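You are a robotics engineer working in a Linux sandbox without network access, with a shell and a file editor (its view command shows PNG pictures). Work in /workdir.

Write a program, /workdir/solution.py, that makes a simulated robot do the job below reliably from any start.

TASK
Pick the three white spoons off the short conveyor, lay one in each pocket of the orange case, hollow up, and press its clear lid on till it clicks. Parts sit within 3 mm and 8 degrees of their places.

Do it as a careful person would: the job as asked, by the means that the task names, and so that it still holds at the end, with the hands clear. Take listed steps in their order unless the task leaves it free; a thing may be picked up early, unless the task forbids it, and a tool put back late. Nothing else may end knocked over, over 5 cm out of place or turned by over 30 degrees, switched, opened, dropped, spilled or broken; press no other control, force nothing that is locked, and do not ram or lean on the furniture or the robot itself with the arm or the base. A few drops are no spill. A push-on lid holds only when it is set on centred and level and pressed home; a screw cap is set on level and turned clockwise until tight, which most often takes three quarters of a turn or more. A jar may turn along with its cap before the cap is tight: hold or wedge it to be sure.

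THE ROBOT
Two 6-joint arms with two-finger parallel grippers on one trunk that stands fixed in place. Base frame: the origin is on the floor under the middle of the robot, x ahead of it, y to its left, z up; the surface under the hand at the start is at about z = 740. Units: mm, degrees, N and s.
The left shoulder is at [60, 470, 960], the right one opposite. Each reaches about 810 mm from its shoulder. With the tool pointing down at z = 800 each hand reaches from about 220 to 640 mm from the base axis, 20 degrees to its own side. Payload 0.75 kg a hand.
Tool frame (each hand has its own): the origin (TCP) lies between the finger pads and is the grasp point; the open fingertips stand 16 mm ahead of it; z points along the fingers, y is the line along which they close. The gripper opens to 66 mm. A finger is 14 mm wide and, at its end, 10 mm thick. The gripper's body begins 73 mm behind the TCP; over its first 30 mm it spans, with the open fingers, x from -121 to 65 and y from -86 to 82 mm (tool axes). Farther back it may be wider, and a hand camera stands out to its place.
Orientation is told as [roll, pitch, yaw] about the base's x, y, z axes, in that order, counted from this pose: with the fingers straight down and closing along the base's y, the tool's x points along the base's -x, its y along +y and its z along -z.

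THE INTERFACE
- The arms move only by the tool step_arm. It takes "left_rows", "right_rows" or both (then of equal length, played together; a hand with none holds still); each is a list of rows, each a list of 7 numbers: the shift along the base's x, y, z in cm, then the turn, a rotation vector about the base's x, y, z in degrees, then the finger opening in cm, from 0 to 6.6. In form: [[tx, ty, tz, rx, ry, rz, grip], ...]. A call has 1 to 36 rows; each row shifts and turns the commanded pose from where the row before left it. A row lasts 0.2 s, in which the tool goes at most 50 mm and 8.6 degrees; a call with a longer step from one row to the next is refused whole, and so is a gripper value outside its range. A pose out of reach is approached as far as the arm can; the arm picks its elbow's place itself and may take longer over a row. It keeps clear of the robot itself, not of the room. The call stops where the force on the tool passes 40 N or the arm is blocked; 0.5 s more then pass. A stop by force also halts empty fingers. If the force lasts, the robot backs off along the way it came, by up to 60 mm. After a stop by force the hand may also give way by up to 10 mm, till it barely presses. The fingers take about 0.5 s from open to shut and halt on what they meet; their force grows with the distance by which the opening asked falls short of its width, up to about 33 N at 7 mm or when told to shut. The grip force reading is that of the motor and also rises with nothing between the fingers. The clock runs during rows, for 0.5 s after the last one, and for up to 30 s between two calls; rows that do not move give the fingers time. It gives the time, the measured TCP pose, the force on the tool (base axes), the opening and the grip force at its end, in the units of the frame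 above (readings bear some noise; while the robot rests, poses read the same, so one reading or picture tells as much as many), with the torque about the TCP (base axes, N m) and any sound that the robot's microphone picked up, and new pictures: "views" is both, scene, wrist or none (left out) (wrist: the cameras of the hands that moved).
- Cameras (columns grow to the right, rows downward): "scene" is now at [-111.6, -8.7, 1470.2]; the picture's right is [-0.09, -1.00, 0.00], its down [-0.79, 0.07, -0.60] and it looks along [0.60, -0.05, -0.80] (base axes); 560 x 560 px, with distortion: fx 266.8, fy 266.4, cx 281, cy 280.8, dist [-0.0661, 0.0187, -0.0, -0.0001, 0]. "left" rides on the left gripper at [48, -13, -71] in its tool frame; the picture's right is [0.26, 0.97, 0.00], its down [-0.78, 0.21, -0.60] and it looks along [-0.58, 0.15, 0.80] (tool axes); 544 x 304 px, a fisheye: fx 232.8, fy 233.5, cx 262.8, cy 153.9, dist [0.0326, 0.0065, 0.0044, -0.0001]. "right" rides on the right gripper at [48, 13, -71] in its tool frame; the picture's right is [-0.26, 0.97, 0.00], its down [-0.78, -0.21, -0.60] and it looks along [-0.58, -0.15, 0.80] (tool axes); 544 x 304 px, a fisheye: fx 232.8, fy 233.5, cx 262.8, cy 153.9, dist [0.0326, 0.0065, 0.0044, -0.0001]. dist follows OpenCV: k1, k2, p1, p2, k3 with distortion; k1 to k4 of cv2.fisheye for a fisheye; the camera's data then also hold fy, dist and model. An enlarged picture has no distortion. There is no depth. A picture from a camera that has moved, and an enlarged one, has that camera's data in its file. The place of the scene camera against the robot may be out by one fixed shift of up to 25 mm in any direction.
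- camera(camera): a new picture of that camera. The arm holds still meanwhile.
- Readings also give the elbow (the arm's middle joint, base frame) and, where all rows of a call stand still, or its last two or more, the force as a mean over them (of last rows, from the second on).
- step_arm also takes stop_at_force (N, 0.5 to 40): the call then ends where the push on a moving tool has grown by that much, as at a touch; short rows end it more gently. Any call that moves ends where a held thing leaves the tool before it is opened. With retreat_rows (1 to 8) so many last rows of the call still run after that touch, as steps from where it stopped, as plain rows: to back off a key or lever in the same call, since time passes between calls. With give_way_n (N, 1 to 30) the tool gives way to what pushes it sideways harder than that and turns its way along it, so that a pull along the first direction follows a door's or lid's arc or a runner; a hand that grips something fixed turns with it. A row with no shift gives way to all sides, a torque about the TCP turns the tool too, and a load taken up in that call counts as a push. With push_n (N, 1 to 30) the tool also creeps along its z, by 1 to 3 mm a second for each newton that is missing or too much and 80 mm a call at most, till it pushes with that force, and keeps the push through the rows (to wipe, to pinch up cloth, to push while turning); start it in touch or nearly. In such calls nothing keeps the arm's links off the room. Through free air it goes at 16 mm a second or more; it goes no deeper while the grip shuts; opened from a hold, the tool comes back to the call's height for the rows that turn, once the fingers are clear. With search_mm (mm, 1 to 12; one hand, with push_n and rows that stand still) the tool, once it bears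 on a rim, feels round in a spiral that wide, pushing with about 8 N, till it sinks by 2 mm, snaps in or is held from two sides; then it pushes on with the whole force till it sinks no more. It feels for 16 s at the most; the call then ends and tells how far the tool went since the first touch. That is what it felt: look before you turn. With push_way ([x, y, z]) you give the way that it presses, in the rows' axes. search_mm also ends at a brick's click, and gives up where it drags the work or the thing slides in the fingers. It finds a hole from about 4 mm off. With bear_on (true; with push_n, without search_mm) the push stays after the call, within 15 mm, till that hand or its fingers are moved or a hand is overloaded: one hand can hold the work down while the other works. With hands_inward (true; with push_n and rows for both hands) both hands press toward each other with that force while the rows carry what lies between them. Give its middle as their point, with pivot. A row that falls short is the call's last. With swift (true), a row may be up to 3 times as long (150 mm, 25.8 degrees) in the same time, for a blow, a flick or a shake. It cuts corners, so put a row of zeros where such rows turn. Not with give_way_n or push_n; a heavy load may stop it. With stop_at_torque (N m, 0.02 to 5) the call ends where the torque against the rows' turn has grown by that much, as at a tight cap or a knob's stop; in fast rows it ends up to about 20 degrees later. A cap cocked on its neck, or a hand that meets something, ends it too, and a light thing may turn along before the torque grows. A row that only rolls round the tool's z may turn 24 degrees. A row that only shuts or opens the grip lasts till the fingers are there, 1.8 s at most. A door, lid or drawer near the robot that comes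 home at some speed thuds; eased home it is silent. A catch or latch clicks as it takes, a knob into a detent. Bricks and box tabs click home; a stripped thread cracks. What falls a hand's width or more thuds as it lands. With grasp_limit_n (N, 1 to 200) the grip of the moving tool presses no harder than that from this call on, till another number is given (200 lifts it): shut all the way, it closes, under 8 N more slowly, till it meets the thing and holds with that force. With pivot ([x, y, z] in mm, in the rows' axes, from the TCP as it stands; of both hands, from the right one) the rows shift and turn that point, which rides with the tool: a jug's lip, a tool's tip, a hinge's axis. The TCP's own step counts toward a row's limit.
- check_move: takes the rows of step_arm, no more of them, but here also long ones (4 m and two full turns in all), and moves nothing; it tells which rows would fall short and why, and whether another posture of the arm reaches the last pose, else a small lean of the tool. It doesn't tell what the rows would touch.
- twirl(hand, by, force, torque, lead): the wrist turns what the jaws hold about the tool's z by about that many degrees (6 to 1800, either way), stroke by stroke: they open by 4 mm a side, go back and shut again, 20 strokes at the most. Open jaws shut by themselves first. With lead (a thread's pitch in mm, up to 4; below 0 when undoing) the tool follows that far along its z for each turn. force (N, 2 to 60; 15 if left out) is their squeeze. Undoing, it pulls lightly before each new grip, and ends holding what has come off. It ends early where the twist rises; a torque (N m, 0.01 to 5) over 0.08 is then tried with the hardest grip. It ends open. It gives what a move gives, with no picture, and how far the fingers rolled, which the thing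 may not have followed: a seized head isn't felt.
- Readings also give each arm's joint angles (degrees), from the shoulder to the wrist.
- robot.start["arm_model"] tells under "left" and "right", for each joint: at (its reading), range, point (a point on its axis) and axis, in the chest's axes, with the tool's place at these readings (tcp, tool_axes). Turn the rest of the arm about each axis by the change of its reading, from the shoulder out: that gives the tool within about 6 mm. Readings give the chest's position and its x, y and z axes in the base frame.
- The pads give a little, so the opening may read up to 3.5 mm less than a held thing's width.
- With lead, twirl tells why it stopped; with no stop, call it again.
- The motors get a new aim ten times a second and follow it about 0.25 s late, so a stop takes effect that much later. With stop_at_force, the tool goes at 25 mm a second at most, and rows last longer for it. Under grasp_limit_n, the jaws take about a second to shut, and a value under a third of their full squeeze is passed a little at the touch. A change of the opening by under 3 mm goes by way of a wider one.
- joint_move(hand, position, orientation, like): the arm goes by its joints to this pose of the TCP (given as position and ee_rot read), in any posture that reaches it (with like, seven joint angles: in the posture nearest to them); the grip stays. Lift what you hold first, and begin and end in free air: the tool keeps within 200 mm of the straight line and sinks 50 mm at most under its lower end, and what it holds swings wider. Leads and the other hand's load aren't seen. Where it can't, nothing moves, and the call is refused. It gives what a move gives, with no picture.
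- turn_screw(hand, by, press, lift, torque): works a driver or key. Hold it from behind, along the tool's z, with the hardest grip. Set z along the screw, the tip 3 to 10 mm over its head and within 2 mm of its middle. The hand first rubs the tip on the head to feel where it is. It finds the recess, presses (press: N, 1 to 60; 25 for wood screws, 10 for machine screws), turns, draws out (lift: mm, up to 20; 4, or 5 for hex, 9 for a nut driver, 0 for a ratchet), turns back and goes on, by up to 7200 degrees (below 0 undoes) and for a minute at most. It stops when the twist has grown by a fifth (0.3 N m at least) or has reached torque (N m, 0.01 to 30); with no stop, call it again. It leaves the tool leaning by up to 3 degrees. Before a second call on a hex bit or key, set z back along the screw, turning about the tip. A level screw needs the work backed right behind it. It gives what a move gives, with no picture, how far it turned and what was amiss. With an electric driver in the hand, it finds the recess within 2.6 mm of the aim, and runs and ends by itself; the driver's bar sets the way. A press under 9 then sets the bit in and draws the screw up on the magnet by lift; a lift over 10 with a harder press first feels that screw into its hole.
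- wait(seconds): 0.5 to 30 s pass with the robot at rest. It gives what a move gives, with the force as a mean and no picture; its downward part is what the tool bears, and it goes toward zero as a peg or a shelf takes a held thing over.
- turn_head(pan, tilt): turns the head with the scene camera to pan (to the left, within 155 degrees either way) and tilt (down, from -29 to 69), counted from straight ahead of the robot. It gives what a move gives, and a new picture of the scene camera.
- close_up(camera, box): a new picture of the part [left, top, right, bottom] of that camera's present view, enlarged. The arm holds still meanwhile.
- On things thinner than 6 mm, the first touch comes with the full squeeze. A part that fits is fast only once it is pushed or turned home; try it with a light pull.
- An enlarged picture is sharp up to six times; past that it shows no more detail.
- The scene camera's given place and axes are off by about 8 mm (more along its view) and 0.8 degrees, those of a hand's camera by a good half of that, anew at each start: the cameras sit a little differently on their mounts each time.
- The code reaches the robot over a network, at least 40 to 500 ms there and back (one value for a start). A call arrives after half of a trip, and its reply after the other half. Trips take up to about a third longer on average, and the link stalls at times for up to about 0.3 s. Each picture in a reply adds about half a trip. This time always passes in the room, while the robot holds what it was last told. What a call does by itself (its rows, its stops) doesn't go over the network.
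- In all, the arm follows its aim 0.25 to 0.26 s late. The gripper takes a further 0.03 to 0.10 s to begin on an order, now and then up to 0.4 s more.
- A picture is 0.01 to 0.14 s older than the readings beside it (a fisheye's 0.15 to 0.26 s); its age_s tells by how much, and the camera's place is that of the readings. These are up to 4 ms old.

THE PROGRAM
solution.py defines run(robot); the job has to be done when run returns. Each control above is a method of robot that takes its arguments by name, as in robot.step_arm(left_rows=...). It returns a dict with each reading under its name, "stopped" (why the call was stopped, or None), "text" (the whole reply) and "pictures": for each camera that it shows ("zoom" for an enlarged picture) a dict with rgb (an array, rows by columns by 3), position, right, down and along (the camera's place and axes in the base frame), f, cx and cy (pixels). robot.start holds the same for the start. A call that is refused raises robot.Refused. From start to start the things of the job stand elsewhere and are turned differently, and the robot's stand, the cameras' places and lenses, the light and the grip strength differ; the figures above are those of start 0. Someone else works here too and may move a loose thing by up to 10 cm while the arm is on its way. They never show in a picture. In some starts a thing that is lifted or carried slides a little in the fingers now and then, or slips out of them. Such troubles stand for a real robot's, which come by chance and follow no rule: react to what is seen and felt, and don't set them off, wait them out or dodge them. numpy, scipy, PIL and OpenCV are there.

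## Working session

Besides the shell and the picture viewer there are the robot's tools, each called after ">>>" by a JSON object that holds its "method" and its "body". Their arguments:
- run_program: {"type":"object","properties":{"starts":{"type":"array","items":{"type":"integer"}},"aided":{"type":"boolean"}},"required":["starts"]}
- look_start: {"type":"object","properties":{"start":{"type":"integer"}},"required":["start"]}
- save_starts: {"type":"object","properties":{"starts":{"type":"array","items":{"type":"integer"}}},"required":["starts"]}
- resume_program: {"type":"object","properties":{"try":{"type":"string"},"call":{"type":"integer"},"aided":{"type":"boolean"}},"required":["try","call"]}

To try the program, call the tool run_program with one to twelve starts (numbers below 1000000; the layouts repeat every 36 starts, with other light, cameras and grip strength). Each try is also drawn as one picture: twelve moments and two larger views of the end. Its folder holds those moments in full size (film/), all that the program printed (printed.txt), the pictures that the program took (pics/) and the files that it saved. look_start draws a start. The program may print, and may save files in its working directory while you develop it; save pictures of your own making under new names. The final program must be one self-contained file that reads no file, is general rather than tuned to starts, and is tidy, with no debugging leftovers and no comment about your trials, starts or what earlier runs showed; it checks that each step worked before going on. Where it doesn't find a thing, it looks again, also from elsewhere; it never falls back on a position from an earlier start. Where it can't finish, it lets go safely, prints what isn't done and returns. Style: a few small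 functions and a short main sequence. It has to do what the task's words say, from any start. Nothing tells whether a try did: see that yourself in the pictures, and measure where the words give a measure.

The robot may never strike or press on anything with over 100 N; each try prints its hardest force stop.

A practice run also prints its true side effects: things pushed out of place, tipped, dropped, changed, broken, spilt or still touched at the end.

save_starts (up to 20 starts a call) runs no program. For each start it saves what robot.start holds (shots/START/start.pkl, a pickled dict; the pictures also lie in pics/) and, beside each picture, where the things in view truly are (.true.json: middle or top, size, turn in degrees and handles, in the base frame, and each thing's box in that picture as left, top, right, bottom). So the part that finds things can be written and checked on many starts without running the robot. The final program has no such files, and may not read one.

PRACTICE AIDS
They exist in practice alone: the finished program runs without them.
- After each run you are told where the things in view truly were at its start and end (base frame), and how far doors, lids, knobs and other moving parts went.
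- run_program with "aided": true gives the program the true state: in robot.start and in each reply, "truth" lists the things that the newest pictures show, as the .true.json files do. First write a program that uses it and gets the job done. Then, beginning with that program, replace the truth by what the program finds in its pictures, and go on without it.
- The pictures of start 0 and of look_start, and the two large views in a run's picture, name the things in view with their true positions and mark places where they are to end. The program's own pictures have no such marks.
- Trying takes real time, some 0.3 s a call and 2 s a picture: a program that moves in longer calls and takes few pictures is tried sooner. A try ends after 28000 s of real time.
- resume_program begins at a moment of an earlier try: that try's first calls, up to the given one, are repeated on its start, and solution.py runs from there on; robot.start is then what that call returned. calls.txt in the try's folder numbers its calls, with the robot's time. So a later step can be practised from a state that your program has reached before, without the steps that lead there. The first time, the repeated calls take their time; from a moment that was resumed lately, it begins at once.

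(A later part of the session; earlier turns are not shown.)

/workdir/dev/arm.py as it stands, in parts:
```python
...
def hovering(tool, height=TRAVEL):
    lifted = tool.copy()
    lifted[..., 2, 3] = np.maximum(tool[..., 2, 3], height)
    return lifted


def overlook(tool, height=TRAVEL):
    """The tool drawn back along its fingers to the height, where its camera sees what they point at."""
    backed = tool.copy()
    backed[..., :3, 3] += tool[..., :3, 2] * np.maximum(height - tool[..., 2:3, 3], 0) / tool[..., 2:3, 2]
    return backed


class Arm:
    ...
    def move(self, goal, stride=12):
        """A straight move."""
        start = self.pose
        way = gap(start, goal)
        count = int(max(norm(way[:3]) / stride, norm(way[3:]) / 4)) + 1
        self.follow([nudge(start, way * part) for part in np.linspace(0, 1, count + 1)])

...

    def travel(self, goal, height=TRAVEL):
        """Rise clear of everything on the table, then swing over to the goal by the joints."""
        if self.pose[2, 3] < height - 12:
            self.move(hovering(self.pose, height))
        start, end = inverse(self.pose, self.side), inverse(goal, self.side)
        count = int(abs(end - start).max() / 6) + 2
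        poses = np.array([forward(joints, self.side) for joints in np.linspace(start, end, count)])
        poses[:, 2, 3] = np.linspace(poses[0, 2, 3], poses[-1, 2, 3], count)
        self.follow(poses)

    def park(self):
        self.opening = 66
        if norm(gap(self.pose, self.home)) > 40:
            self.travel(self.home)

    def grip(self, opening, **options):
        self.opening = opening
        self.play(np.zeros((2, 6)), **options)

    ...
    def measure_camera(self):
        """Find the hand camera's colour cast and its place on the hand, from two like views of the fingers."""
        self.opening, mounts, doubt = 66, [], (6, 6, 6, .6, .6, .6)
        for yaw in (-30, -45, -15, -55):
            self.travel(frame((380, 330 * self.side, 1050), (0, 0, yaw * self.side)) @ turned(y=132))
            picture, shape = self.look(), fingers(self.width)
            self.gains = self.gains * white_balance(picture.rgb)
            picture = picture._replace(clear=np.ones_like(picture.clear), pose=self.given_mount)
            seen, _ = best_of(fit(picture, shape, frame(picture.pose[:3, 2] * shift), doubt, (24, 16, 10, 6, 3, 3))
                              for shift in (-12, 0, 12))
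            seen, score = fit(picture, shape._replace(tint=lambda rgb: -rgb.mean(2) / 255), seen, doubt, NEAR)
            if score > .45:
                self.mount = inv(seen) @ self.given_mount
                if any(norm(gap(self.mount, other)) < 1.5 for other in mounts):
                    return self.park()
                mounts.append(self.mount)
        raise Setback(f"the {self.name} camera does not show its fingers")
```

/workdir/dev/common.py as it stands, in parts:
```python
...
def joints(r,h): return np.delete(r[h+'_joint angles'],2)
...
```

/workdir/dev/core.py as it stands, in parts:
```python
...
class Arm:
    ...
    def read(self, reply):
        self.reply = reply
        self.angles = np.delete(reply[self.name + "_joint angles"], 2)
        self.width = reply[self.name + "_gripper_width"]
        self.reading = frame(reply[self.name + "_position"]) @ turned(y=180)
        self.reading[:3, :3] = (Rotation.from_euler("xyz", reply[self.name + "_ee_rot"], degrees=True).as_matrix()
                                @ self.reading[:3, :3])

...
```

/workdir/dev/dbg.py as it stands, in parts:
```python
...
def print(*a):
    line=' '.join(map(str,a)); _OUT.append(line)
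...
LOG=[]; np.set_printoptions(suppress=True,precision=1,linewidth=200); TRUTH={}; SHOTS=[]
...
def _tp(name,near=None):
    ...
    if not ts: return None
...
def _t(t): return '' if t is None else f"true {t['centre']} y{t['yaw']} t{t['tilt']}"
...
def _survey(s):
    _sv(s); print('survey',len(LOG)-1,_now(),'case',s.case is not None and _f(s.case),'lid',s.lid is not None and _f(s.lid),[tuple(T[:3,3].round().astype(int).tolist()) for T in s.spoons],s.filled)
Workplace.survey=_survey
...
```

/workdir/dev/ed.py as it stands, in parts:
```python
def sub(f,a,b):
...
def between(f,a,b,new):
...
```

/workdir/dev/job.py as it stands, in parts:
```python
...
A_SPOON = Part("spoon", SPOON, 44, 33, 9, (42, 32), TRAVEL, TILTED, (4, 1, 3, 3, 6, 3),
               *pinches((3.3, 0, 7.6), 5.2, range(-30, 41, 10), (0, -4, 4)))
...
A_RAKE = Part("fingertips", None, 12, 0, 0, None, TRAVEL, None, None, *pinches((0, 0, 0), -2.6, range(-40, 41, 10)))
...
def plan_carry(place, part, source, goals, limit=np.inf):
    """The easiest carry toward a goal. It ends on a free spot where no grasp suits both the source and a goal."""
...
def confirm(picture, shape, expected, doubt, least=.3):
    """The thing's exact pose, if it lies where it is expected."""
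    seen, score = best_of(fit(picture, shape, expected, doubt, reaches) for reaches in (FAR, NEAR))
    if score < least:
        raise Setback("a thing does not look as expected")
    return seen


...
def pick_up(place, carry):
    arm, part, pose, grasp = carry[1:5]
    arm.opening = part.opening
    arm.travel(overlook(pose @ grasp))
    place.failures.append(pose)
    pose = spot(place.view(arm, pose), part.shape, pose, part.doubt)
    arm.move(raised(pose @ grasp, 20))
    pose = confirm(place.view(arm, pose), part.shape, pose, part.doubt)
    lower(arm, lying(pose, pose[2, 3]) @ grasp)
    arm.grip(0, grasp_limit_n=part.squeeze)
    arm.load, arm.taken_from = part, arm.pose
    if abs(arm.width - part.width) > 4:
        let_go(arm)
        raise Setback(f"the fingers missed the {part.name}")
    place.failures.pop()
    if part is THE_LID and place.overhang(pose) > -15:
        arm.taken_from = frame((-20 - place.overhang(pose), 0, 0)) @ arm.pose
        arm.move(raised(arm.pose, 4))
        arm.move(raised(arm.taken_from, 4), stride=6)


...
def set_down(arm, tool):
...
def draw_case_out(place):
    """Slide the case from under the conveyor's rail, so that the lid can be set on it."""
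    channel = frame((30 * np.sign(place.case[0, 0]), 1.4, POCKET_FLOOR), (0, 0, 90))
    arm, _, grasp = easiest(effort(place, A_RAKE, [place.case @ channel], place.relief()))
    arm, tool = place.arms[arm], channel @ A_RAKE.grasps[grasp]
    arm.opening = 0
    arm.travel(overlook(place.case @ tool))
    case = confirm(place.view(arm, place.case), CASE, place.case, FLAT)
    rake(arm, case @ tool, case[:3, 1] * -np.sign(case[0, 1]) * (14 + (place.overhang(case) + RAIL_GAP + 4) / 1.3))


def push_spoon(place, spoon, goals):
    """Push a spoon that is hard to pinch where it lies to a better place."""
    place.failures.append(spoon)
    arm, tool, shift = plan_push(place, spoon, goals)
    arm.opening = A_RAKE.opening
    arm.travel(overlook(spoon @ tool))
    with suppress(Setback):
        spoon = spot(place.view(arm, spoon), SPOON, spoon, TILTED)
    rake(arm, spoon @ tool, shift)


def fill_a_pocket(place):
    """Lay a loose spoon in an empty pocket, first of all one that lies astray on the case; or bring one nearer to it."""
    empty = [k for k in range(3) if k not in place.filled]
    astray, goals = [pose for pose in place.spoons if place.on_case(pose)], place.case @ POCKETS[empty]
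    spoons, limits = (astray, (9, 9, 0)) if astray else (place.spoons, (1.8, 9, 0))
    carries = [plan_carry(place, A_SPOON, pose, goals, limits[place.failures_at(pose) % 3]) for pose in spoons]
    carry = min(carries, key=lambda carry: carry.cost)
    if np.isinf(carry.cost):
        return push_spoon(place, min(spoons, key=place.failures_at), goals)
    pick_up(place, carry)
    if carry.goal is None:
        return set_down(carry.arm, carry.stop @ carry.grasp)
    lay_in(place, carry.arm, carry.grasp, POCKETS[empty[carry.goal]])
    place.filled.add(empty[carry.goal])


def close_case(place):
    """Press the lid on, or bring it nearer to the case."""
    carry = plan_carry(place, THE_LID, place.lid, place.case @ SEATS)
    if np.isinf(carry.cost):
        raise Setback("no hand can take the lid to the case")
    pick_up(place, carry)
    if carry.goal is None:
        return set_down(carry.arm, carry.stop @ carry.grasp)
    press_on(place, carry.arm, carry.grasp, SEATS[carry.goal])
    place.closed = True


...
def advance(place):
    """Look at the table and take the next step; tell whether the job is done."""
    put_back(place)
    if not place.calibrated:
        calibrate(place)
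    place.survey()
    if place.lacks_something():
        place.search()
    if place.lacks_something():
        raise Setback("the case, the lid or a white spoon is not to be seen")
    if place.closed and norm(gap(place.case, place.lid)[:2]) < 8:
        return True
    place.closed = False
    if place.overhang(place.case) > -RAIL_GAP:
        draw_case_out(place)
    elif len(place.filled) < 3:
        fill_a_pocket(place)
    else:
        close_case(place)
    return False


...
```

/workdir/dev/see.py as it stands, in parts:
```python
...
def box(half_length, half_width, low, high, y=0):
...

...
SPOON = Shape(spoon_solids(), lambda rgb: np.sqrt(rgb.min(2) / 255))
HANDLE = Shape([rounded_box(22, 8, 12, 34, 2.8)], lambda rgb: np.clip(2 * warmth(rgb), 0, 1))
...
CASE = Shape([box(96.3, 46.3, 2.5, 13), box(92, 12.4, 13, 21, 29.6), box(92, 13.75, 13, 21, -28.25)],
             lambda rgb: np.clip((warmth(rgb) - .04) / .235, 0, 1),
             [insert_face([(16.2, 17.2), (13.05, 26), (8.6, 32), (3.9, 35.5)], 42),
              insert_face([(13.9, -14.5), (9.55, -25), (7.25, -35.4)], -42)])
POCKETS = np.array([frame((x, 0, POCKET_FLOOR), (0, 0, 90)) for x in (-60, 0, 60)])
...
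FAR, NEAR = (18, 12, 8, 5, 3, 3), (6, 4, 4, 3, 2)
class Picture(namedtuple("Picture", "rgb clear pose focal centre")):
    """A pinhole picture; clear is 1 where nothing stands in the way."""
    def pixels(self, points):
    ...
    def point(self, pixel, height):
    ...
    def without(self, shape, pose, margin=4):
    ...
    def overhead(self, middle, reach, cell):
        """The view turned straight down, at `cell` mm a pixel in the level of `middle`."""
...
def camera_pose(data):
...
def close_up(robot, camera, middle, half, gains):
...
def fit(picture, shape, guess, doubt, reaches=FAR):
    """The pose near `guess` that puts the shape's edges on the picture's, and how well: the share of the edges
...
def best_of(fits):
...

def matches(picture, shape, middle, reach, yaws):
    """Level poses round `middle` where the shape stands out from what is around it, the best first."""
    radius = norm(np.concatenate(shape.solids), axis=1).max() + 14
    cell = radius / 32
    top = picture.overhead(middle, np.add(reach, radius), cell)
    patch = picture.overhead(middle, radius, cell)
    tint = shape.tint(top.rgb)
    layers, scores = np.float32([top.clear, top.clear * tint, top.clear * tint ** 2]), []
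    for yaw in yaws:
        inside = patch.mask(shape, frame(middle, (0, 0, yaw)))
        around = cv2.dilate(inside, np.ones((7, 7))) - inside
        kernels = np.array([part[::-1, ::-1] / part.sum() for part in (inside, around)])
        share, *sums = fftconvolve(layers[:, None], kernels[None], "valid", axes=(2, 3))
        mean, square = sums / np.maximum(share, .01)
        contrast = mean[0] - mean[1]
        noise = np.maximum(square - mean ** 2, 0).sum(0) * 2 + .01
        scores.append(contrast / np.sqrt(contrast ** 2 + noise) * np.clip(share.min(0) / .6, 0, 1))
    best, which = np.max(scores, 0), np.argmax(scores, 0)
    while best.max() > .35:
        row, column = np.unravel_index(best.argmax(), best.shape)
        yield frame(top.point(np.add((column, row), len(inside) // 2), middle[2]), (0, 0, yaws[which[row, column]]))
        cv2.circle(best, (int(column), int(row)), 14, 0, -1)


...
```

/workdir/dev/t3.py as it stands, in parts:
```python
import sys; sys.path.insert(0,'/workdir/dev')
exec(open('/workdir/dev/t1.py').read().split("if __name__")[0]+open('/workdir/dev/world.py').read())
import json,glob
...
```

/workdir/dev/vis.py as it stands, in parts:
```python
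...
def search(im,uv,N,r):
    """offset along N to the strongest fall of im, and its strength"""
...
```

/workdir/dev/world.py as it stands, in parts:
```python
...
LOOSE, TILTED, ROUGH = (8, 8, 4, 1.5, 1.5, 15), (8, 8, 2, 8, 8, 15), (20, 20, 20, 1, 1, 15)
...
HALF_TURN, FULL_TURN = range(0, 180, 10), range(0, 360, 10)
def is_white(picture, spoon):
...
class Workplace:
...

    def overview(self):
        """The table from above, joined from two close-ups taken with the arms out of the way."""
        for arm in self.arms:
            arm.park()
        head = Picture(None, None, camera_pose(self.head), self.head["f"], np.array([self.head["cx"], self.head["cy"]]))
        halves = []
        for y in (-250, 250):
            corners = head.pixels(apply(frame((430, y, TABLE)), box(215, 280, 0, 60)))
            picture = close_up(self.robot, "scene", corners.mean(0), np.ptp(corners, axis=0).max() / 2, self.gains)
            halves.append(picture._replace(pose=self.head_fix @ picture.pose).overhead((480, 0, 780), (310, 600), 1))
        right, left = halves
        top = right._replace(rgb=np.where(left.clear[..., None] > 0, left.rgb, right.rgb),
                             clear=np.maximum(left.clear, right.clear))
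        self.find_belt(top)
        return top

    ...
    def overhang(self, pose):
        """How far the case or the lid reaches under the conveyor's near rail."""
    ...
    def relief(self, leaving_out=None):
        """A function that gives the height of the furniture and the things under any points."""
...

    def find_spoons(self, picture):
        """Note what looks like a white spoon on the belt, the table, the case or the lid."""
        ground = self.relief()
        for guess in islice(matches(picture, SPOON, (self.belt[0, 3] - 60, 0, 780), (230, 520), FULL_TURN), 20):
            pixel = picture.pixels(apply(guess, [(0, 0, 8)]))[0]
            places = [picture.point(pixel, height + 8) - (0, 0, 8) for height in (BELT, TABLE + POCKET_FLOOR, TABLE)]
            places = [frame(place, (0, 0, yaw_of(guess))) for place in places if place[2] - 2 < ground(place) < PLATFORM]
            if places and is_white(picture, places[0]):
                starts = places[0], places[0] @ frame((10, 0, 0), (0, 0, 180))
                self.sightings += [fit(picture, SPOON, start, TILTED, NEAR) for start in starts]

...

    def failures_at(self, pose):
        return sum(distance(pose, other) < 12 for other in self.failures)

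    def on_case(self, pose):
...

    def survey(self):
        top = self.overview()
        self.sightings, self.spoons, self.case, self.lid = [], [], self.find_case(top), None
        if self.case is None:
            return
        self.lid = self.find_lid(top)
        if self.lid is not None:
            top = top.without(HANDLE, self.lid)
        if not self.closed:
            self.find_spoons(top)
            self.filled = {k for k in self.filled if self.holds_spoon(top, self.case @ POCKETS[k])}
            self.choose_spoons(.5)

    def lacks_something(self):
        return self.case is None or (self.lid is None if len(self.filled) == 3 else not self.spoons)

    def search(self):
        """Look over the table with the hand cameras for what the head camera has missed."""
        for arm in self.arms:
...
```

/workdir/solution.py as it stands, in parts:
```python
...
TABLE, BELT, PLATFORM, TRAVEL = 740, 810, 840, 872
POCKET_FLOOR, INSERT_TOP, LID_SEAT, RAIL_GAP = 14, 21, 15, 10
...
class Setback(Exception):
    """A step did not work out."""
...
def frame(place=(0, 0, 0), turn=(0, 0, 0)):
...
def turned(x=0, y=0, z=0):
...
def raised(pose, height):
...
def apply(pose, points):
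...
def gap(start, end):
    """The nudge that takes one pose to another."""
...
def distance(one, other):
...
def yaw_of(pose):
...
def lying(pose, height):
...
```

```bash
cd /workdir; cut -c1-200 runs/028_start65/dbg.txt | sed -n '121,200p'; ls -la runs/02[5-8]_*/log.pkl | wc -l; ls runs/02[5-8]_*/log.pkl; du -sh runs
```

```text
      settle 275 5 [-0.1  0.   1.4  0.   0.   0.2] [-15.5, 6.4, 26.2]
Starting the step again: the fingers missed the spoon
survey 283 710.9 case (367.0 256.9 739.9 y-76.5 r-0.1 p0.0) lid (355.1 50.4 740.0 y110.4 r-0.0 p0.0) [(464, -9, 810), (470, 133, 810), (397, 212, 754)] set()
    285 spoon case (367.8 256.3 739.6 y-76.6 r-0.1 p0.0) d [ 0.8 -0.6 -0.3 -0.1] 0.83 true [367.0, 256.0, 750.0] y-76.0 t0
      settle 289 3 [ 0.3 -0.8  6.7 -0.1 -0.1  0. ] [-5.3, 1.9, 6.4]
Starting the step again: something holds the fingers up
survey 294 734.8 case (367.1 256.8 739.9 y-76.4 r-0.1 p0.0) lid (355.0 50.5 740.0 y110.5 r-0.0 p0.0) [(464, -9, 810), (460, 133, 810), (397, 212, 754)] set()
    296 spoon case (367.5 256.2 739.7 y-76.5 r-0.1 p0.0) d [ 0.3 -0.6 -0.2 -0.1] 0.88 true [367.0, 256.0, 750.0] y-76.0 t0
      settle 300 3 [ 1.  -0.5  7.3  0.1 -0.2  0.2] [0.7, 1.5, 4.7]
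Starting the step again: something holds the fingers up
survey 305 758.3 case (367.2 256.6 739.9 y-76.4 r-0.1 p0.0) lid (355.0 50.5 740.0 y110.7 r-0.0 p0.0) [(464, -9, 810), (460, 133, 810), (397, 211, 754)] set()
    307 spoon case (367.7 255.9 739.8 y-76.5 r-0.1 p0.0) d [ 0.5 -0.7 -0.1 -0.1] 0.88 true [367.0, 256.0, 750.0] y-76.0 t0
      settle 311 3 [ 1.5 -0.2  7.2  0.1 -0.2 -0.2] [0.7, 0.9, 3.2]
Starting the step again: something holds the fingers up
survey 316 781.5 case (367.2 256.6 739.9 y-76.4 r-0.1 p0.0) lid (355.0 50.5 740.0 y110.6 r-0.0 p0.0) [(464, -9, 810), (460, 133, 810), (397, 210, 754)] set()
    318 spoon case (368.0 256.2 739.5 y-76.5 r-0.1 p0.0) d [ 0.8 -0.4 -0.4 -0.1] 0.92 true [367.0, 256.0, 750.0] y-76.0 t0
      settle 322 3 [ 1.5  1.6  7.2 -0.  -0.2  0.2] [0.3, 2.8, 2.8]
Starting the step again: something holds the fingers up
survey 327 806.0 case (366.9 256.2 739.9 y-76.5 r-0.1 p0.0) lid (355.0 50.5 740.0 y110.6 r-0.0 p0.0) [(464, -9, 810), (460, 133, 810), (397, 208, 754)] set()
    329 spoon case (367.5 255.7 739.7 y-76.6 r-0.1 p0.0) d [ 0.5 -0.5 -0.3 -0.1] 0.89 true [367.0, 256.0, 750.0] y-76.0 t0
      settle 333 3 [ 1.6 -0.4  6.1 -0.2 -0.2  0.3] [1.3, -0.6, 3.4]
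Starting the step again: something holds the fingers up
survey 338 830.2 case (367.3 255.8 739.9 y-76.4 r-0.1 p0.0) lid (355.0 50.4 740.0 y110.6 r-0.0 p-0.0) [(464, -9, 810), (398, 207, 754), (460, 132, 810)] set()
    340 spoon case (368.1 255.3 739.6 y-76.5 r-0.1 p0.0) d [ 0.8 -0.5 -0.3 -0. ] 0.88 true [367.0, 255.0, 750.0] y-76.0 t0
      settle 344 3 [ 1.7 -0.2  5.6 -0.2 -0.4 -0.1] [1.4, 0.7, 3.4]
Starting the step again: something holds the fingers up
survey 349 855.1 case (367.3 255.8 739.9 y-76.4 r-0.2 p0.0) lid (355.0 50.5 740.0 y110.6 r-0.0 p0.0) [(464, -9, 810), (460, 133, 810), (398, 206, 754)] set()
    351 spoon case (367.9 255.1 739.8 y-76.5 r-0.2 p0.0) d [ 0.6 -0.8 -0.1 -0.1] 0.89 true [367.0, 255.0, 750.0] y-76.0 t0
      settle 356 4 [ 1.1  0.2  4.4  0.3 -0.1 -0.1] [0.3, 1.4, 2.6]
    slid 358 left (376.4 226.3 772.4 y-166.5 r-0.0 p0.2) [-32.9  -7.9   0.1]
survey 362 882.6 case (349.8 249.8 740.0 y-82.2 r0.1 p0.1) lid (355.0 50.5 740.0 y110.5 r-0.0 p0.0) [(464, -9, 810), (375, 197, 754), (460, 133, 810)] set()
plan 362 spoon left cost 3.4 from (375.1 196.9 754.1 y166.9 r0.0 p0.0) lean -0 roll 0 to (341.6 309.3 753.9 y7.8 r-0.1 p0.1) 0
    364 long spoon (374.2 194.4 755.4 y161.6 r0.0 p0.0) d [-0.9 -2.5  1.3 -5.3] 0.81 true [373.0, 194.0, 761.0] y162.0 t12
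    366 long spoon (375.2 194.3 757.1 y161.8 r-2.2 p-7.8) d [ 1.  -0.1  1.6  0.4] 0.84 true [373.0, 194.0, 761.0] y162.0 t12
      settle 371 5 [ 1.2 -1.   3.2 -0.2 -0.1  0.3] [-3.3, 2.4, 3.2]
    gripped 372 33.2 7.8
  # 373 907.7 stopped in row 9 (left hand): the held thing left the tool; the commanded pose is now the  
Starting the step again: stopped in row 9 (left hand): the held thing left the tool; the commanded pose is now the measured one
survey 378 914.1 case (351.3 247.8 740.0 y-82.2 r0.2 p0.1) lid (355.0 50.0 740.0 y110.7 r-0.0 p0.0) [(464, -9, 810), (362, 202, 754), (460, 133, 810)] set()
plan 378 spoon left cost 3.5 from (361.6 201.8 753.9 y156.6 r0.0 p0.0) lean -0 roll 0 to (343.1 307.2 753.9 y7.8 r-0.1 p0.2) 0
    380 long spoon (361.3 200.1 754.6 y156.4 r0.0 p0.0) d [-0.3 -1.8  0.7 -0.3] 0.66 true [360.0, 200.0, 760.0] y157.0 t3
    382 long spoon (361.5 200.0 755.7 y156.3 r-0.7 p2.5) d [ 0.2 -0.1  1.1 -0. ] 0.74 true [360.0, 200.0, 760.0] y157.0 t3
      settle 385 3 [ 1.  -0.4  4.4 -0.1 -0.5 -0.1] [-3.4, 4.0, 3.9]
    gripped 386 32.9 7.5
  # 387 935.3 stopped in row 8 (left hand): the held thing left the tool; the commanded pose is now the  
Starting the step again: stopped in row 8 (left hand): the held thing left the tool; the commanded pose is now the measured one
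survey 392 942.3 case (350.4 245.4 740.0 y-82.6 r0.2 p0.1) lid (354.6 47.4 740.0 y110.3 r-0.0 p0.0) [(464, -9, 810), (460, 133, 810), (352, 209, 754)] set()
plan 392 spoon left cost 4.1 from (351.5 208.8 753.9 y137.6 r0.0 p0.0) lean -0 roll 0 to (342.6 304.9 753.9 y7.4 r-0.1 p0.2) 0
    394 long spoon (348.8 206.5 754.0 y145.0 r0.0 p0.0) d [-2.7 -2.3  0.1  7.5] 0.65 true [347.0, 207.0, 764.0] y146.0 t12
    396 long spoon (349.5 207.3 754.9 y144.4 r-0.6 p5.9) d [ 0.7  0.9  0.9 -0.7] 0.59 true [347.0, 207.0, 764.0] y146.0 t12
      settle 399 3 [ 1.3 -2.3  5.4 -0.7 -0.5  0.1] [2.1, -2.6, 1.6]
Starting the step again: something holds the fingers up
survey 404 967.9 case (350.4 245.4 740.0 y-82.6 r0.2 p0.1) lid (354.7 47.2 740.0 y110.1 r-0.0 p0.0) [(464, -9, 810), (470, 133, 810), (352, 209, 754)] set()
    406 long spoon (347.7 207.3 754.3 y145.8 r0.0 p0.0) d [-4.  -1.4  0.4  8.4] 0.74 true [347.0, 207.0, 764.0] y146.0 t12
      settle 408 1 [-0.4 -0.   0.4  0.3  0.1 -0.1] [0.7, -1.3, 2.5]
  # 409 992.5 stopped in row 31 (left hand): the force on the tool passed its limit at 40 N (the reading 
Starting the step again: stopped in row 31 (left hand): the force on the tool passed its limit at 40 N (the readings are from after the stop); the commanded pose is now the measured one
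survey 413 1000.1 case False lid False [] set()
Starting the step again: the case, the lid or a white spoon is not to be seen
survey 425 1028.0 case False lid False [] set()
Starting the step again: the case, the lid or a white spoon is not to be seen
survey 437 1055.9 case False lid False [] set()
Starting the step again: the case, the lid or a white spoon is not to be seen
survey 449 1083.9 case False lid False [] set()
Starting the step again: the case, the lid or a white spoon is not to be seen
survey 461 1111.2 case False lid False [] set()
Starting the step again: the case, the lid or a white spoon is not to be seen
survey 473 1138.8 case False lid False [] set()
Starting the step again: the case, the lid or a white spoon is not to be seen
Not done: 0 of 3 spoons are in their pockets, and the lid is not pressed on.
0
605M	runsls: cannot access 'runs/02[5-8]_*/log.pkl': No such file or directory
ls: cannot access 'runs/02[5-8]_*/log.pkl': No such file or directory
```

View /workdir/runs/028_start65/film.png

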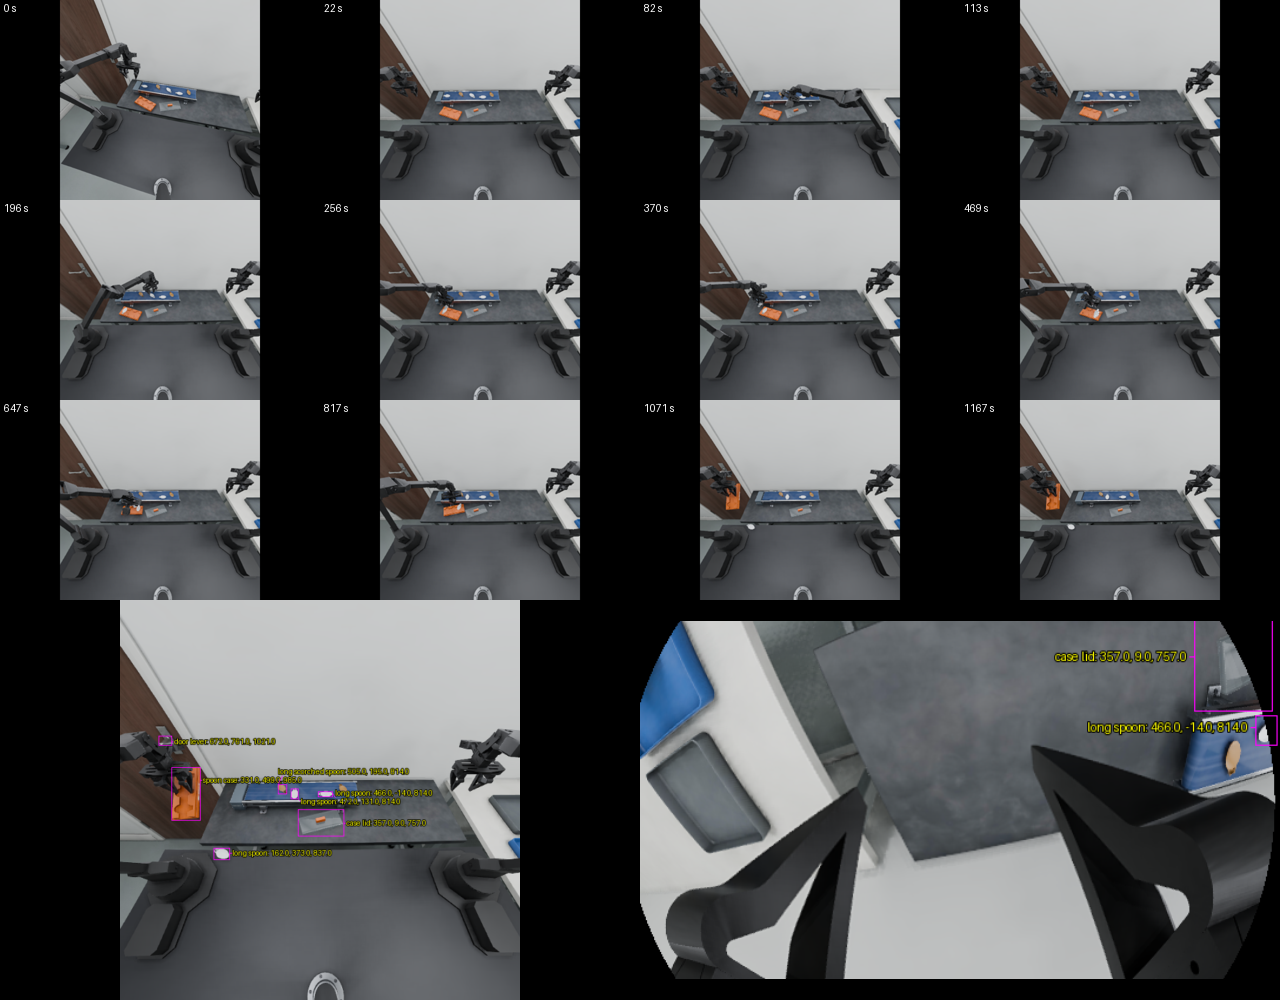

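```bash
cd /workdir; cat > dev/p8.py <<'EOF'
import re,glob,numpy as np,sys
num=lambda s:np.array(list(map(float,s.replace(',',' ').split())))
S=[[],[],[],[]]
for f in sorted(glob.glob('/workdir/runs/02[678]_start*/dbg.txt')):
    if '028_start65' in f: continue
    t=open(f).read()
    for blk in t.split('\nplan ')[1:]:
        s=re.findall(r'\d long spoon \(.*?\) d \[.*?\] ([\d.]+)',blk)
        for k,v in enumerate(s[:3]): S[k].append(float(v))
        S[3]+=[float(v) for v in re.findall(r'held long spoon \[.*?\] ([\d.]+)',blk)]
        for m in re.finditer(r'hooked \d+ \[.*?\] \[(.*?)\] \[(.*?)\] true \[(.*?)\].*? lid \[(.*?)\] (\S+) t(\d+)\n(.*\n)?',blk):
            c=re.findall(r'spoon case \(\S+ \S+ (\S+).*?true \[(.*?)\]',blk[:m.start()])[-1]
            print(f[14:25],re.search(r'(left|right)',blk)[0][0],re.search(r'lean (\S+)',blk)[1],'z',c[0],'gap',num(m[1])[:3],'lid',num(m[4]),m[6],'moved',num(m[3])[:2]-num(c[1])[:2],'snap' in (m[7] or ''))
for s in S: print(np.sort(s)[:14],len(s))
EOF
python3 dev/p8.py
```

```text
026_start39 l 10 z 736.3 gap [-3.7  5.1  2. ] lid [ 0.  0. 22.] 0 moved [-4.  4.] True
026_start40 r -10 z 737.2 gap [-2.9  5.4  1.6] lid [ 0.  0. 22.] 0 moved [-3.  4.] True
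026_start41 r 20 z 738.4 gap [-4.1  4.   1.7] lid [ 0.  0. 23.] 0 moved [-5.  4.] True
026_start42 l -20 z 737.5 gap [-2.6  2.7  3.9] lid [-1.  2. 25.] 2 moved [-2.  1.] False
026_start42 l -20 z 737.7 gap [ 9.3 -7.9  6.5] lid [-3.  3. 28.] 1 moved [12. -9.] False
026_start42 l 20 z 737.8 gap [-5.7  4.4  1.5] lid [-1.  0. 23.] 0 moved [-5.  5.] True
026_start43 r -0 z 737.1 gap [-3.7  6.6  0.8] lid [ 0.  0. 23.] 1 moved [-3.  6.] True
026_start46 l 10 z 737.7 gap [-4.6  4.5  1.7] lid [ 0.  0. 22.] 0 moved [-4.  3.] True
026_start48 r -0 z 736.5 gap [-1.3  4.6  1. ] lid [ 0.  1. 22.] 0 moved [-2.  3.] True
026_start54 r -10 z 737.1 gap [-2.8  3.6  1.1] lid [-1.  0. 22.] 0 moved [-3.  3.] True
026_start57 r 30 z 738.7 gap [-3.6  7.2  3.2] lid [-1.  0. 25.] 0 moved [-3.  7.] True
026_start69 l 30 z 738.5 gap [-3.7  3.3  1.2] lid [-1.  0. 23.] 0 moved [-3.  3.] True
027_start49 r 30 z 737.9 gap [-2.6  3.1  0.6] lid [-1.  0. 22.] 0 moved [-2.  2.] True
027_start51 r 10 z 737.7 gap [-3.8  3.7  0.8] lid [-1.  0. 22.] 0 moved [-3.  4.] True
027_start53 l 10 z 737.7 gap [-4.4  5.7 -0.1] lid [-1.  0. 22.] 0 moved [-4.  4.] True
027_start55 r -20 z 737.1 gap [-1.5  4.1  4.6] lid [-1.  0. 22.] 0 moved [0. 1.] True
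027_start56 l 10 z 737.5 gap [-3.   4.9  2. ] lid [ 0.  1. 23.] 1 moved [-3.  4.] True
027_start58 r 10 z 737.1 gap [-4.8  7.8  1.4] lid [ 0.  0. 23.] 0 moved [-5.  9.] True
027_start60 l 20 z 738.0 gap [-5.2  4.4  1.4] lid [ 0.  0. 22.] 0 moved [-6.  3.] True
027_start62 l 10 z 737.0 gap [-4.7  4.3  1.9] lid [-1.  0. 23.] 1 moved [-4.  4.] True
027_start63 l 10 z 736.9 gap [-2.7  4.6  2.2] lid [ 0.  0. 22.] 0 moved [-3.  2.] True
027_start64 r 20 z 737.8 gap [-3.8  4.5  1.6] lid [-1.  0. 22.] 0 moved [-4.  5.] True
028_start37 r -10 z 737.4 gap [-0.9  5.8  0.6] lid [ 0.  1. 22.] 0 moved [-1.  4.] True
028_start50 l 20 z 738.0 gap [-5.7  3.9  1.8] lid [ 0.  0. 22.] 0 moved [-5.  3.] True
028_start61 l 30 z 737.9 gap [-1.6  3.3  4.7] lid [-1.  1. 26.] 0 moved [-1.  2.] True
028_start67 l 10 z 738.5 gap [-3.1  6.5  0.6] lid [ 0.  0. 22.] 0 moved [-3.  5.] True
028_start68 l 10 z 738.0 gap [-6.   3.9  0.8] lid [-1.  0. 23.] 0 moved [-5.  2.] True
028_start71 l 20 z 737.9 gap [-2.6  6.   1.2] lid [ 0.  0. 23.] 0 moved [-3.  6.] True
028_start72 r -30 z 737.7 gap [-10.6   7.6   5.5] lid [ 0.  0. 22.] 0 moved [-10.   5.] False
028_start72 r 20 z 738.0 gap [-4.3  2.3  1.3] lid [-1.  0. 22.] 0 moved [-4.  3.] True
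028_start73 r -10 z 736.0 gap [-1.9  4.5  0.5] lid [-1.  1. 21.] 0 moved [-2.  2.] True
028_start74 l 30 z 738.7 gap [-4.8  3.7  0.8] lid [-1.  1. 22.] 0 moved [-5.  2.] True
028_start75 l 10 z 737.7 gap [-3.7  3.8  2.1] lid [ 0.  0. 23.] 0 moved [-4.  3.] True
028_start76 r -10 z 737.3 gap [-3.1  5.5  1.7] lid [-1.  1. 22.] 0 moved [-2.  4.] True
[0.5  0.53 0.57 0.58 0.59 0.63 0.65 0.66 0.67 0.69 0.69 0.7  0.7  0.7 ] 145
[0.39 0.4  0.62 0.65 0.65 0.68 0.71 0.72 0.72 0.72 0.73 0.73 0.74 0.74] 145
[0.49 0.51 0.67 0.68 0.68 0.68 0.69 0.7  0.7  0.71 0.71 0.71 0.71 0.72] 109
[0.32 0.33 0.37 0.4  0.42 0.42 0.52 0.53 0.58 0.58 0.59 0.6  0.61 0.62] 218
```

```bash
cd /workdir/dev; cat > /tmp/e.py <<'EOF'
from ed import *
sub('arm.py',"""    def travel(self, goal, height=TRAVEL):
        \"\"\"Rise clear of everything on the table, then swing over to the goal by the joints.\"\"\"
        if self.pose[2, 3] < height - 12:
            self.move(hovering(self.pose, height))
""","""    def travel(self, goal, height=TRAVEL, opening=None):
        \"\"\"Rise clear of everything on the table, then set the fingers and swing over to the goal by the joints.\"\"\"
        if self.pose[2, 3] < height - 12:
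            self.move(hovering(self.pose, height))
        self.opening = self.opening if opening is None else opening
""")
sub('arm.py',"""        self.opening = 66
        if norm(gap(self.pose, self.home)) > 40:
            self.travel(self.home)
""","""        if norm(gap(self.pose, self.home)) > 40:
            self.travel(self.home, opening=66)
""")
sub('arm.py',"""        self.opening, mounts, doubt = 66, [], (6, 6, 6, .6, .6, .6)
""","""        mounts, doubt = [], (6, 6, 6, .6, .6, .6)
""")
sub('job.py',"""    arm.opening = part.opening
    arm.travel(overlook(pose @ grasp))
""","""    arm.travel(overlook(pose @ grasp), opening=part.opening)
""")
sub('job.py',"""    arm.opening = 0
    arm.travel(overlook(place.case @ tool))
""","""    arm.travel(overlook(place.case @ tool), opening=0)
""")
sub('job.py',"""    arm.opening = A_RAKE.opening
    arm.travel(overlook(spoon @ tool))
""","""    arm.travel(overlook(spoon @ tool), opening=A_RAKE.opening)
""")
sub('see.py',"""def matches(picture""","""def refit(picture, shape, guess, doubt):
    return best_of(fit(picture, shape, guess, doubt, reaches) for reaches in (FAR, NEAR))


def matches(picture""")
sub('job.py',"best_of(fit(picture, shape, expected, doubt, reaches) for reaches in (FAR, NEAR))","refit(picture, shape, expected, doubt)")
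between('world.py',"    def overview(self):","        top = right._replace",
'''    def head_view(self, pose, solid):
        """A close-up of a solid by the head camera."""
        head = Picture(None, None, self.head_fix @ camera_pose(self.head), self.head["f"], np.array([self.head["cx"], self.head["cy"]]))
        corners = head.pixels(apply(pose, solid))
        picture = close_up(self.robot, "scene", corners.mean(0), np.ptp(corners, axis=0).max() / 2, self.gains)
        return picture._replace(pose=self.head_fix @ picture.pose)

    def overview(self):
        """The table from above, joined from two close-ups taken with the arms out of the way."""
        for arm in self.arms:
            arm.park()
        halves = [self.head_view(frame((430, y, TABLE)), box(215, 280, 0, 60)) for y in (-250, 250)]
        right, left = (half.overhead((480, 0, 780), (310, 600), 1) for half in halves)
''')
between('world.py',"    def find_spoons(","    def failures_at",
'''    def find_spoons(self, picture, middle=(450, 0, 780), reach=(280, 520)):
        """Note what looks like a white spoon, either way round, on the belt, the table, the case or the lid."""
        ground = self.relief()
        for guess in islice(matches(picture, SPOON, middle, reach, FULL_TURN), 20):
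            pixel = picture.pixels(apply(guess, [(0, 0, 8)]))[0]
            places = [picture.point(pixel, height + 8) - (0, 0, 8) for height in (BELT, TABLE + 17, TABLE)]
            places = [frame(place, (0, 0, yaw_of(guess))) for place in places if place[2] - 5 < ground(place) < PLATFORM]
            if places and is_white(picture, places[0]):
                starts = places[0], places[0] @ frame((9, 0, 0), (0, 0, 180))
                self.sightings += [refit(picture, SPOON, start, TILTED) for start in starts]

    def holds_spoon(self, picture, pocket):
        """Whether the pocket shows white, and no spoon is seen much better askew on it than in it."""
        _, seated = fit(picture, SPOON, pocket, LOOSE, NEAR)
        _, askew = best_of(sighting for sighting in self.sightings if distance(sighting[0], pocket) < 31)
        return is_white(picture, pocket) and seated > askew - .35

    def choose_spoons(self, least):
        """Take the best sightings outside the filled pockets for the loose spoons."""
        for pose, score in sorted(self.sightings, key=lambda sighting: -sighting[1]):
            known = self.spoons + [self.case @ POCKETS[k] for k in self.filled]
            believed = score > (.3 if self.on_case(pose) else least) and self.failures_at(pose) < 6
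            if believed and len(known) < 3 and all(distance(pose, other) > 31 for other in known):
                self.spoons.append(lying(pose, pose[2, 3]))

''')
between('world.py',"        if self.lid is not None:\n            top = top.without(HANDLE","    def lacks_something",
'''        if not self.closed:
            near = self.head_view(self.case, box(125, 75, 0, 30))
            if self.lid is not None:
                top, near = top.without(HANDLE, self.lid), near.without(HANDLE, self.lid)
            self.find_spoons(top.without(CASE, self.case))
            self.find_spoons(near, raised(self.case, 17)[:3, 3], 110)
            self.filled = {k for k in self.filled if self.holds_spoon(near, self.case @ POCKETS[k])}
            self.choose_spoons(.5)

''')
sub('world.py',"    def survey(self):","""    def astray(self):
        return [pose for pose in self.spoons if self.on_case(pose)]

    def survey(self):""")
between('job.py',"def fill_a_pocket(","def close_case",
'''def open_pockets(place, spoon):
    """The pockets that no spoon but this one lies in or on."""
    others = [pose for pose in place.spoons if pose is not spoon]
    return [k for k, pocket in enumerate(place.case @ POCKETS)
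            if k not in place.filled and all(distance(pocket, other) > 42 for other in others)]


def fill_a_pocket(place):
    """Lay a loose spoon in an empty pocket, first of all one that lies astray on the case; or bring one nearer to it."""
    choices = []
    for spoon in place.astray() or place.spoons:
        if empty := open_pockets(place, spoon):
            limit = 9 if place.astray() else (1.8, 9, 0)[place.failures_at(spoon) % 3]
            choices.append((plan_carry(place, A_SPOON, spoon, place.case @ POCKETS[empty], limit), empty))
    if not choices:
        raise Setback("no pocket is free")
    carry, empty = min(choices, key=lambda choice: (choice[0].cost, place.failures_at(choice[0].source)))
    if np.isinf(carry.cost):
        return push_spoon(place, carry.source, place.case @ POCKETS[empty])
    pick_up(place, carry)
    if carry.goal is None:
        return set_down(carry.arm, carry.stop @ carry.grasp)
    lay_in(place, carry.arm, carry.grasp, POCKETS[empty[carry.goal]])
    place.filled.add(empty[carry.goal])


''')
sub('job.py',"    if place.overhang(place.case) > -RAIL_GAP:","    if place.overhang(place.case) > -RAIL_GAP and not place.astray():")
EOF
PYTHONPATH=. python3 /tmp/e.py; cat t9.py; cat > stress.py <<'EOF'
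# practice only: open the fingers over the case to rehearse the recovery
_lay=lay_in; _rng=[None]; _left=[3]
def lay_in(place,arm,grasp,pocket):
    if _rng[0] is None: _rng[0]=np.random.default_rng(int(abs(LOG[0][2]['left_position'][0])*100+abs(LOG[0][2]['right_ft_force'][0])*10))
    r=_rng[0]
    if _left[0] and r.random()<.6:
        _left[0]-=1
        T=frame((*r.uniform(-28,28,2),0))@place.case@pocket@turned(z=r.uniform(-25,25))@grasp
        arm.travel(hovering(T)); print('    rehearsed drop',len(LOG)-1); arm.grip(44); arm.load=None
        raise Setback('rehearsal')
    _lay(place,arm,grasp,pocket)
def close_case(place):
    print('Done spoons'); raise SystemExit
_run2=run
def run(robot):
    try: _run2(robot)
    except SystemExit: pass
EOF
cat > build.sh <<'EOF'
cd /workdir; if [ "$1" = final ]; then cat dev/{geo,see,arm,world,job}.py > solution.py; elif [ -n "$1" ]; then cat dev/{geo,see,arm,world,job,dbg,$1}.py > solution.py; else cat dev/{geo,see,arm,world,job,dbg}.py > solution.py; fi; python3 -c "import runpy;runpy.run_path('solution.py')"; wc -l solution.py
EOF
python3 - <<'EOF'
from ed import *
sub('dbg.py',"[tuple(T[:3,3].round().astype(int).tolist()) for T in s.spoons],s.filled)","[tuple(T[:3,3].round().astype(int).tolist())+(round(yaw_of(T)),) for T in s.spoons],s.filled,*[_t(_tp('long spoon',T[:3,3])) for T in s.spoons if s.on_case(T)])")
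EOF
bash build.sh stress
```

```text
exec(open('/workdir/dev/t4.py').read().split("if __name__=='__main__':\n  for n")[0])
exec(open('/workdir/dev/job.py').read())
_e=easiest
def easiest(c): globals()['COST']=c.min(); return _e(c)
def scene2(n):
    p=scene(n); cx=p.belt[0,3]; sc=[T for T in p.scorched if abs(yaw_of(T)-38)<3][0]; cy=round((sc[1,3]-95)/50)*50
    if len(p.scorched)<2: p.scorched.append(frame((cx,cy-200,810),(0,0,-160)))
    p.belt=frame((cx-9,cy,TABLE)); p.conveyor=Shape([box(67,284,0,70),box(67,33,0,74,306)],None); p.spoons=[lying(T,810) for T in p.white]; p.filled=set(); p.setbacks=0
    g=np.array([(x,y,6) for x in range(-34,35) for y in range(-17,18) if (x/34)**2+(y/17)**2<1.]); p.scorched=np.concatenate([apply(T,g) for T in p.scorched])
    return p
def desc(part,G): return f"lean{np.degrees(np.arcsin(G[2,0])):.0f}"+(f" roll{np.degrees(np.arcsin(G[2,1])):.0f}" if abs(G[2,1])>.01 else '')
f=lambda T:(int(T[0,3]),int(T[1,3]),int(T[2,3]),int(yaw_of(T)))
if __name__=='__main__':
 for n in map(int,sys.argv[1:]) if len(sys.argv)>1 else range(36):
    p=scene2(n); o=[]; t0=time.time(); C0=p.case
    if p.overhang(p.case)>-10:
        E=effort(p,A_RAKE,[p.case@frame((30*np.sign(p.case[0,0]),1.4,14),(0,0,90))],p.relief())
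        while p.overhang(p.case)>-14:
            sx=np.sign(p.case[0,0]); sy=-np.sign(p.case[0,1]); p.case=p.case@frame((0,.81*sy,0),(0,0,sx*sy*57.3/156))
        o.append(f'drag {gap(C0,p.case)[[0,1,5]].round()} {E.min():.1f}')
    for k in range(12):
        free=[k for k in range(3) if k not in p.filled]
        try:
          goals=p.case@POCKETS[free]
          c=min((plan_carry(p,A_SPOON,T,goals,1.8) for T in p.spoons),key=lambda c:c.cost) if free else plan_carry(p,THE_LID,p.lid,p.case@SEATS)
          if free and np.isinf(c.cost):
            a,G,sh=plan_push(p,p.spoons[0],goals); o.append(f'SLIDE {a.name[0]} {desc(0,G)} {COST:.1f} {f(p.spoons[0])} {sh[:2].round()}'); p.spoons[0]=frame(sh*(1-8/norm(sh)))@p.spoons[0]; continue
          o.append(('' if free else 'LID ')+f'{c.arm.name[0]} {desc(0,c.grasp)} {c.cost:.1f}'+(f' {f(c.source)}->{f(c.stop)}' if c.goal is None else ''))
          if free:
            p.spoons=[T for T in p.spoons if T is not c.source]
            if c.goal is None: p.spoons.append(c.stop)
            else: p.filled.add(free[c.goal])
          elif c.goal is None: p.lid=c.stop
          else: break
        except Setback as e: o.append('FAIL '+str(e)+str([f(T) for T in p.spoons])); break
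    print(n,' | '.join(o),round(time.time()-t0))
1100 solution.py
```

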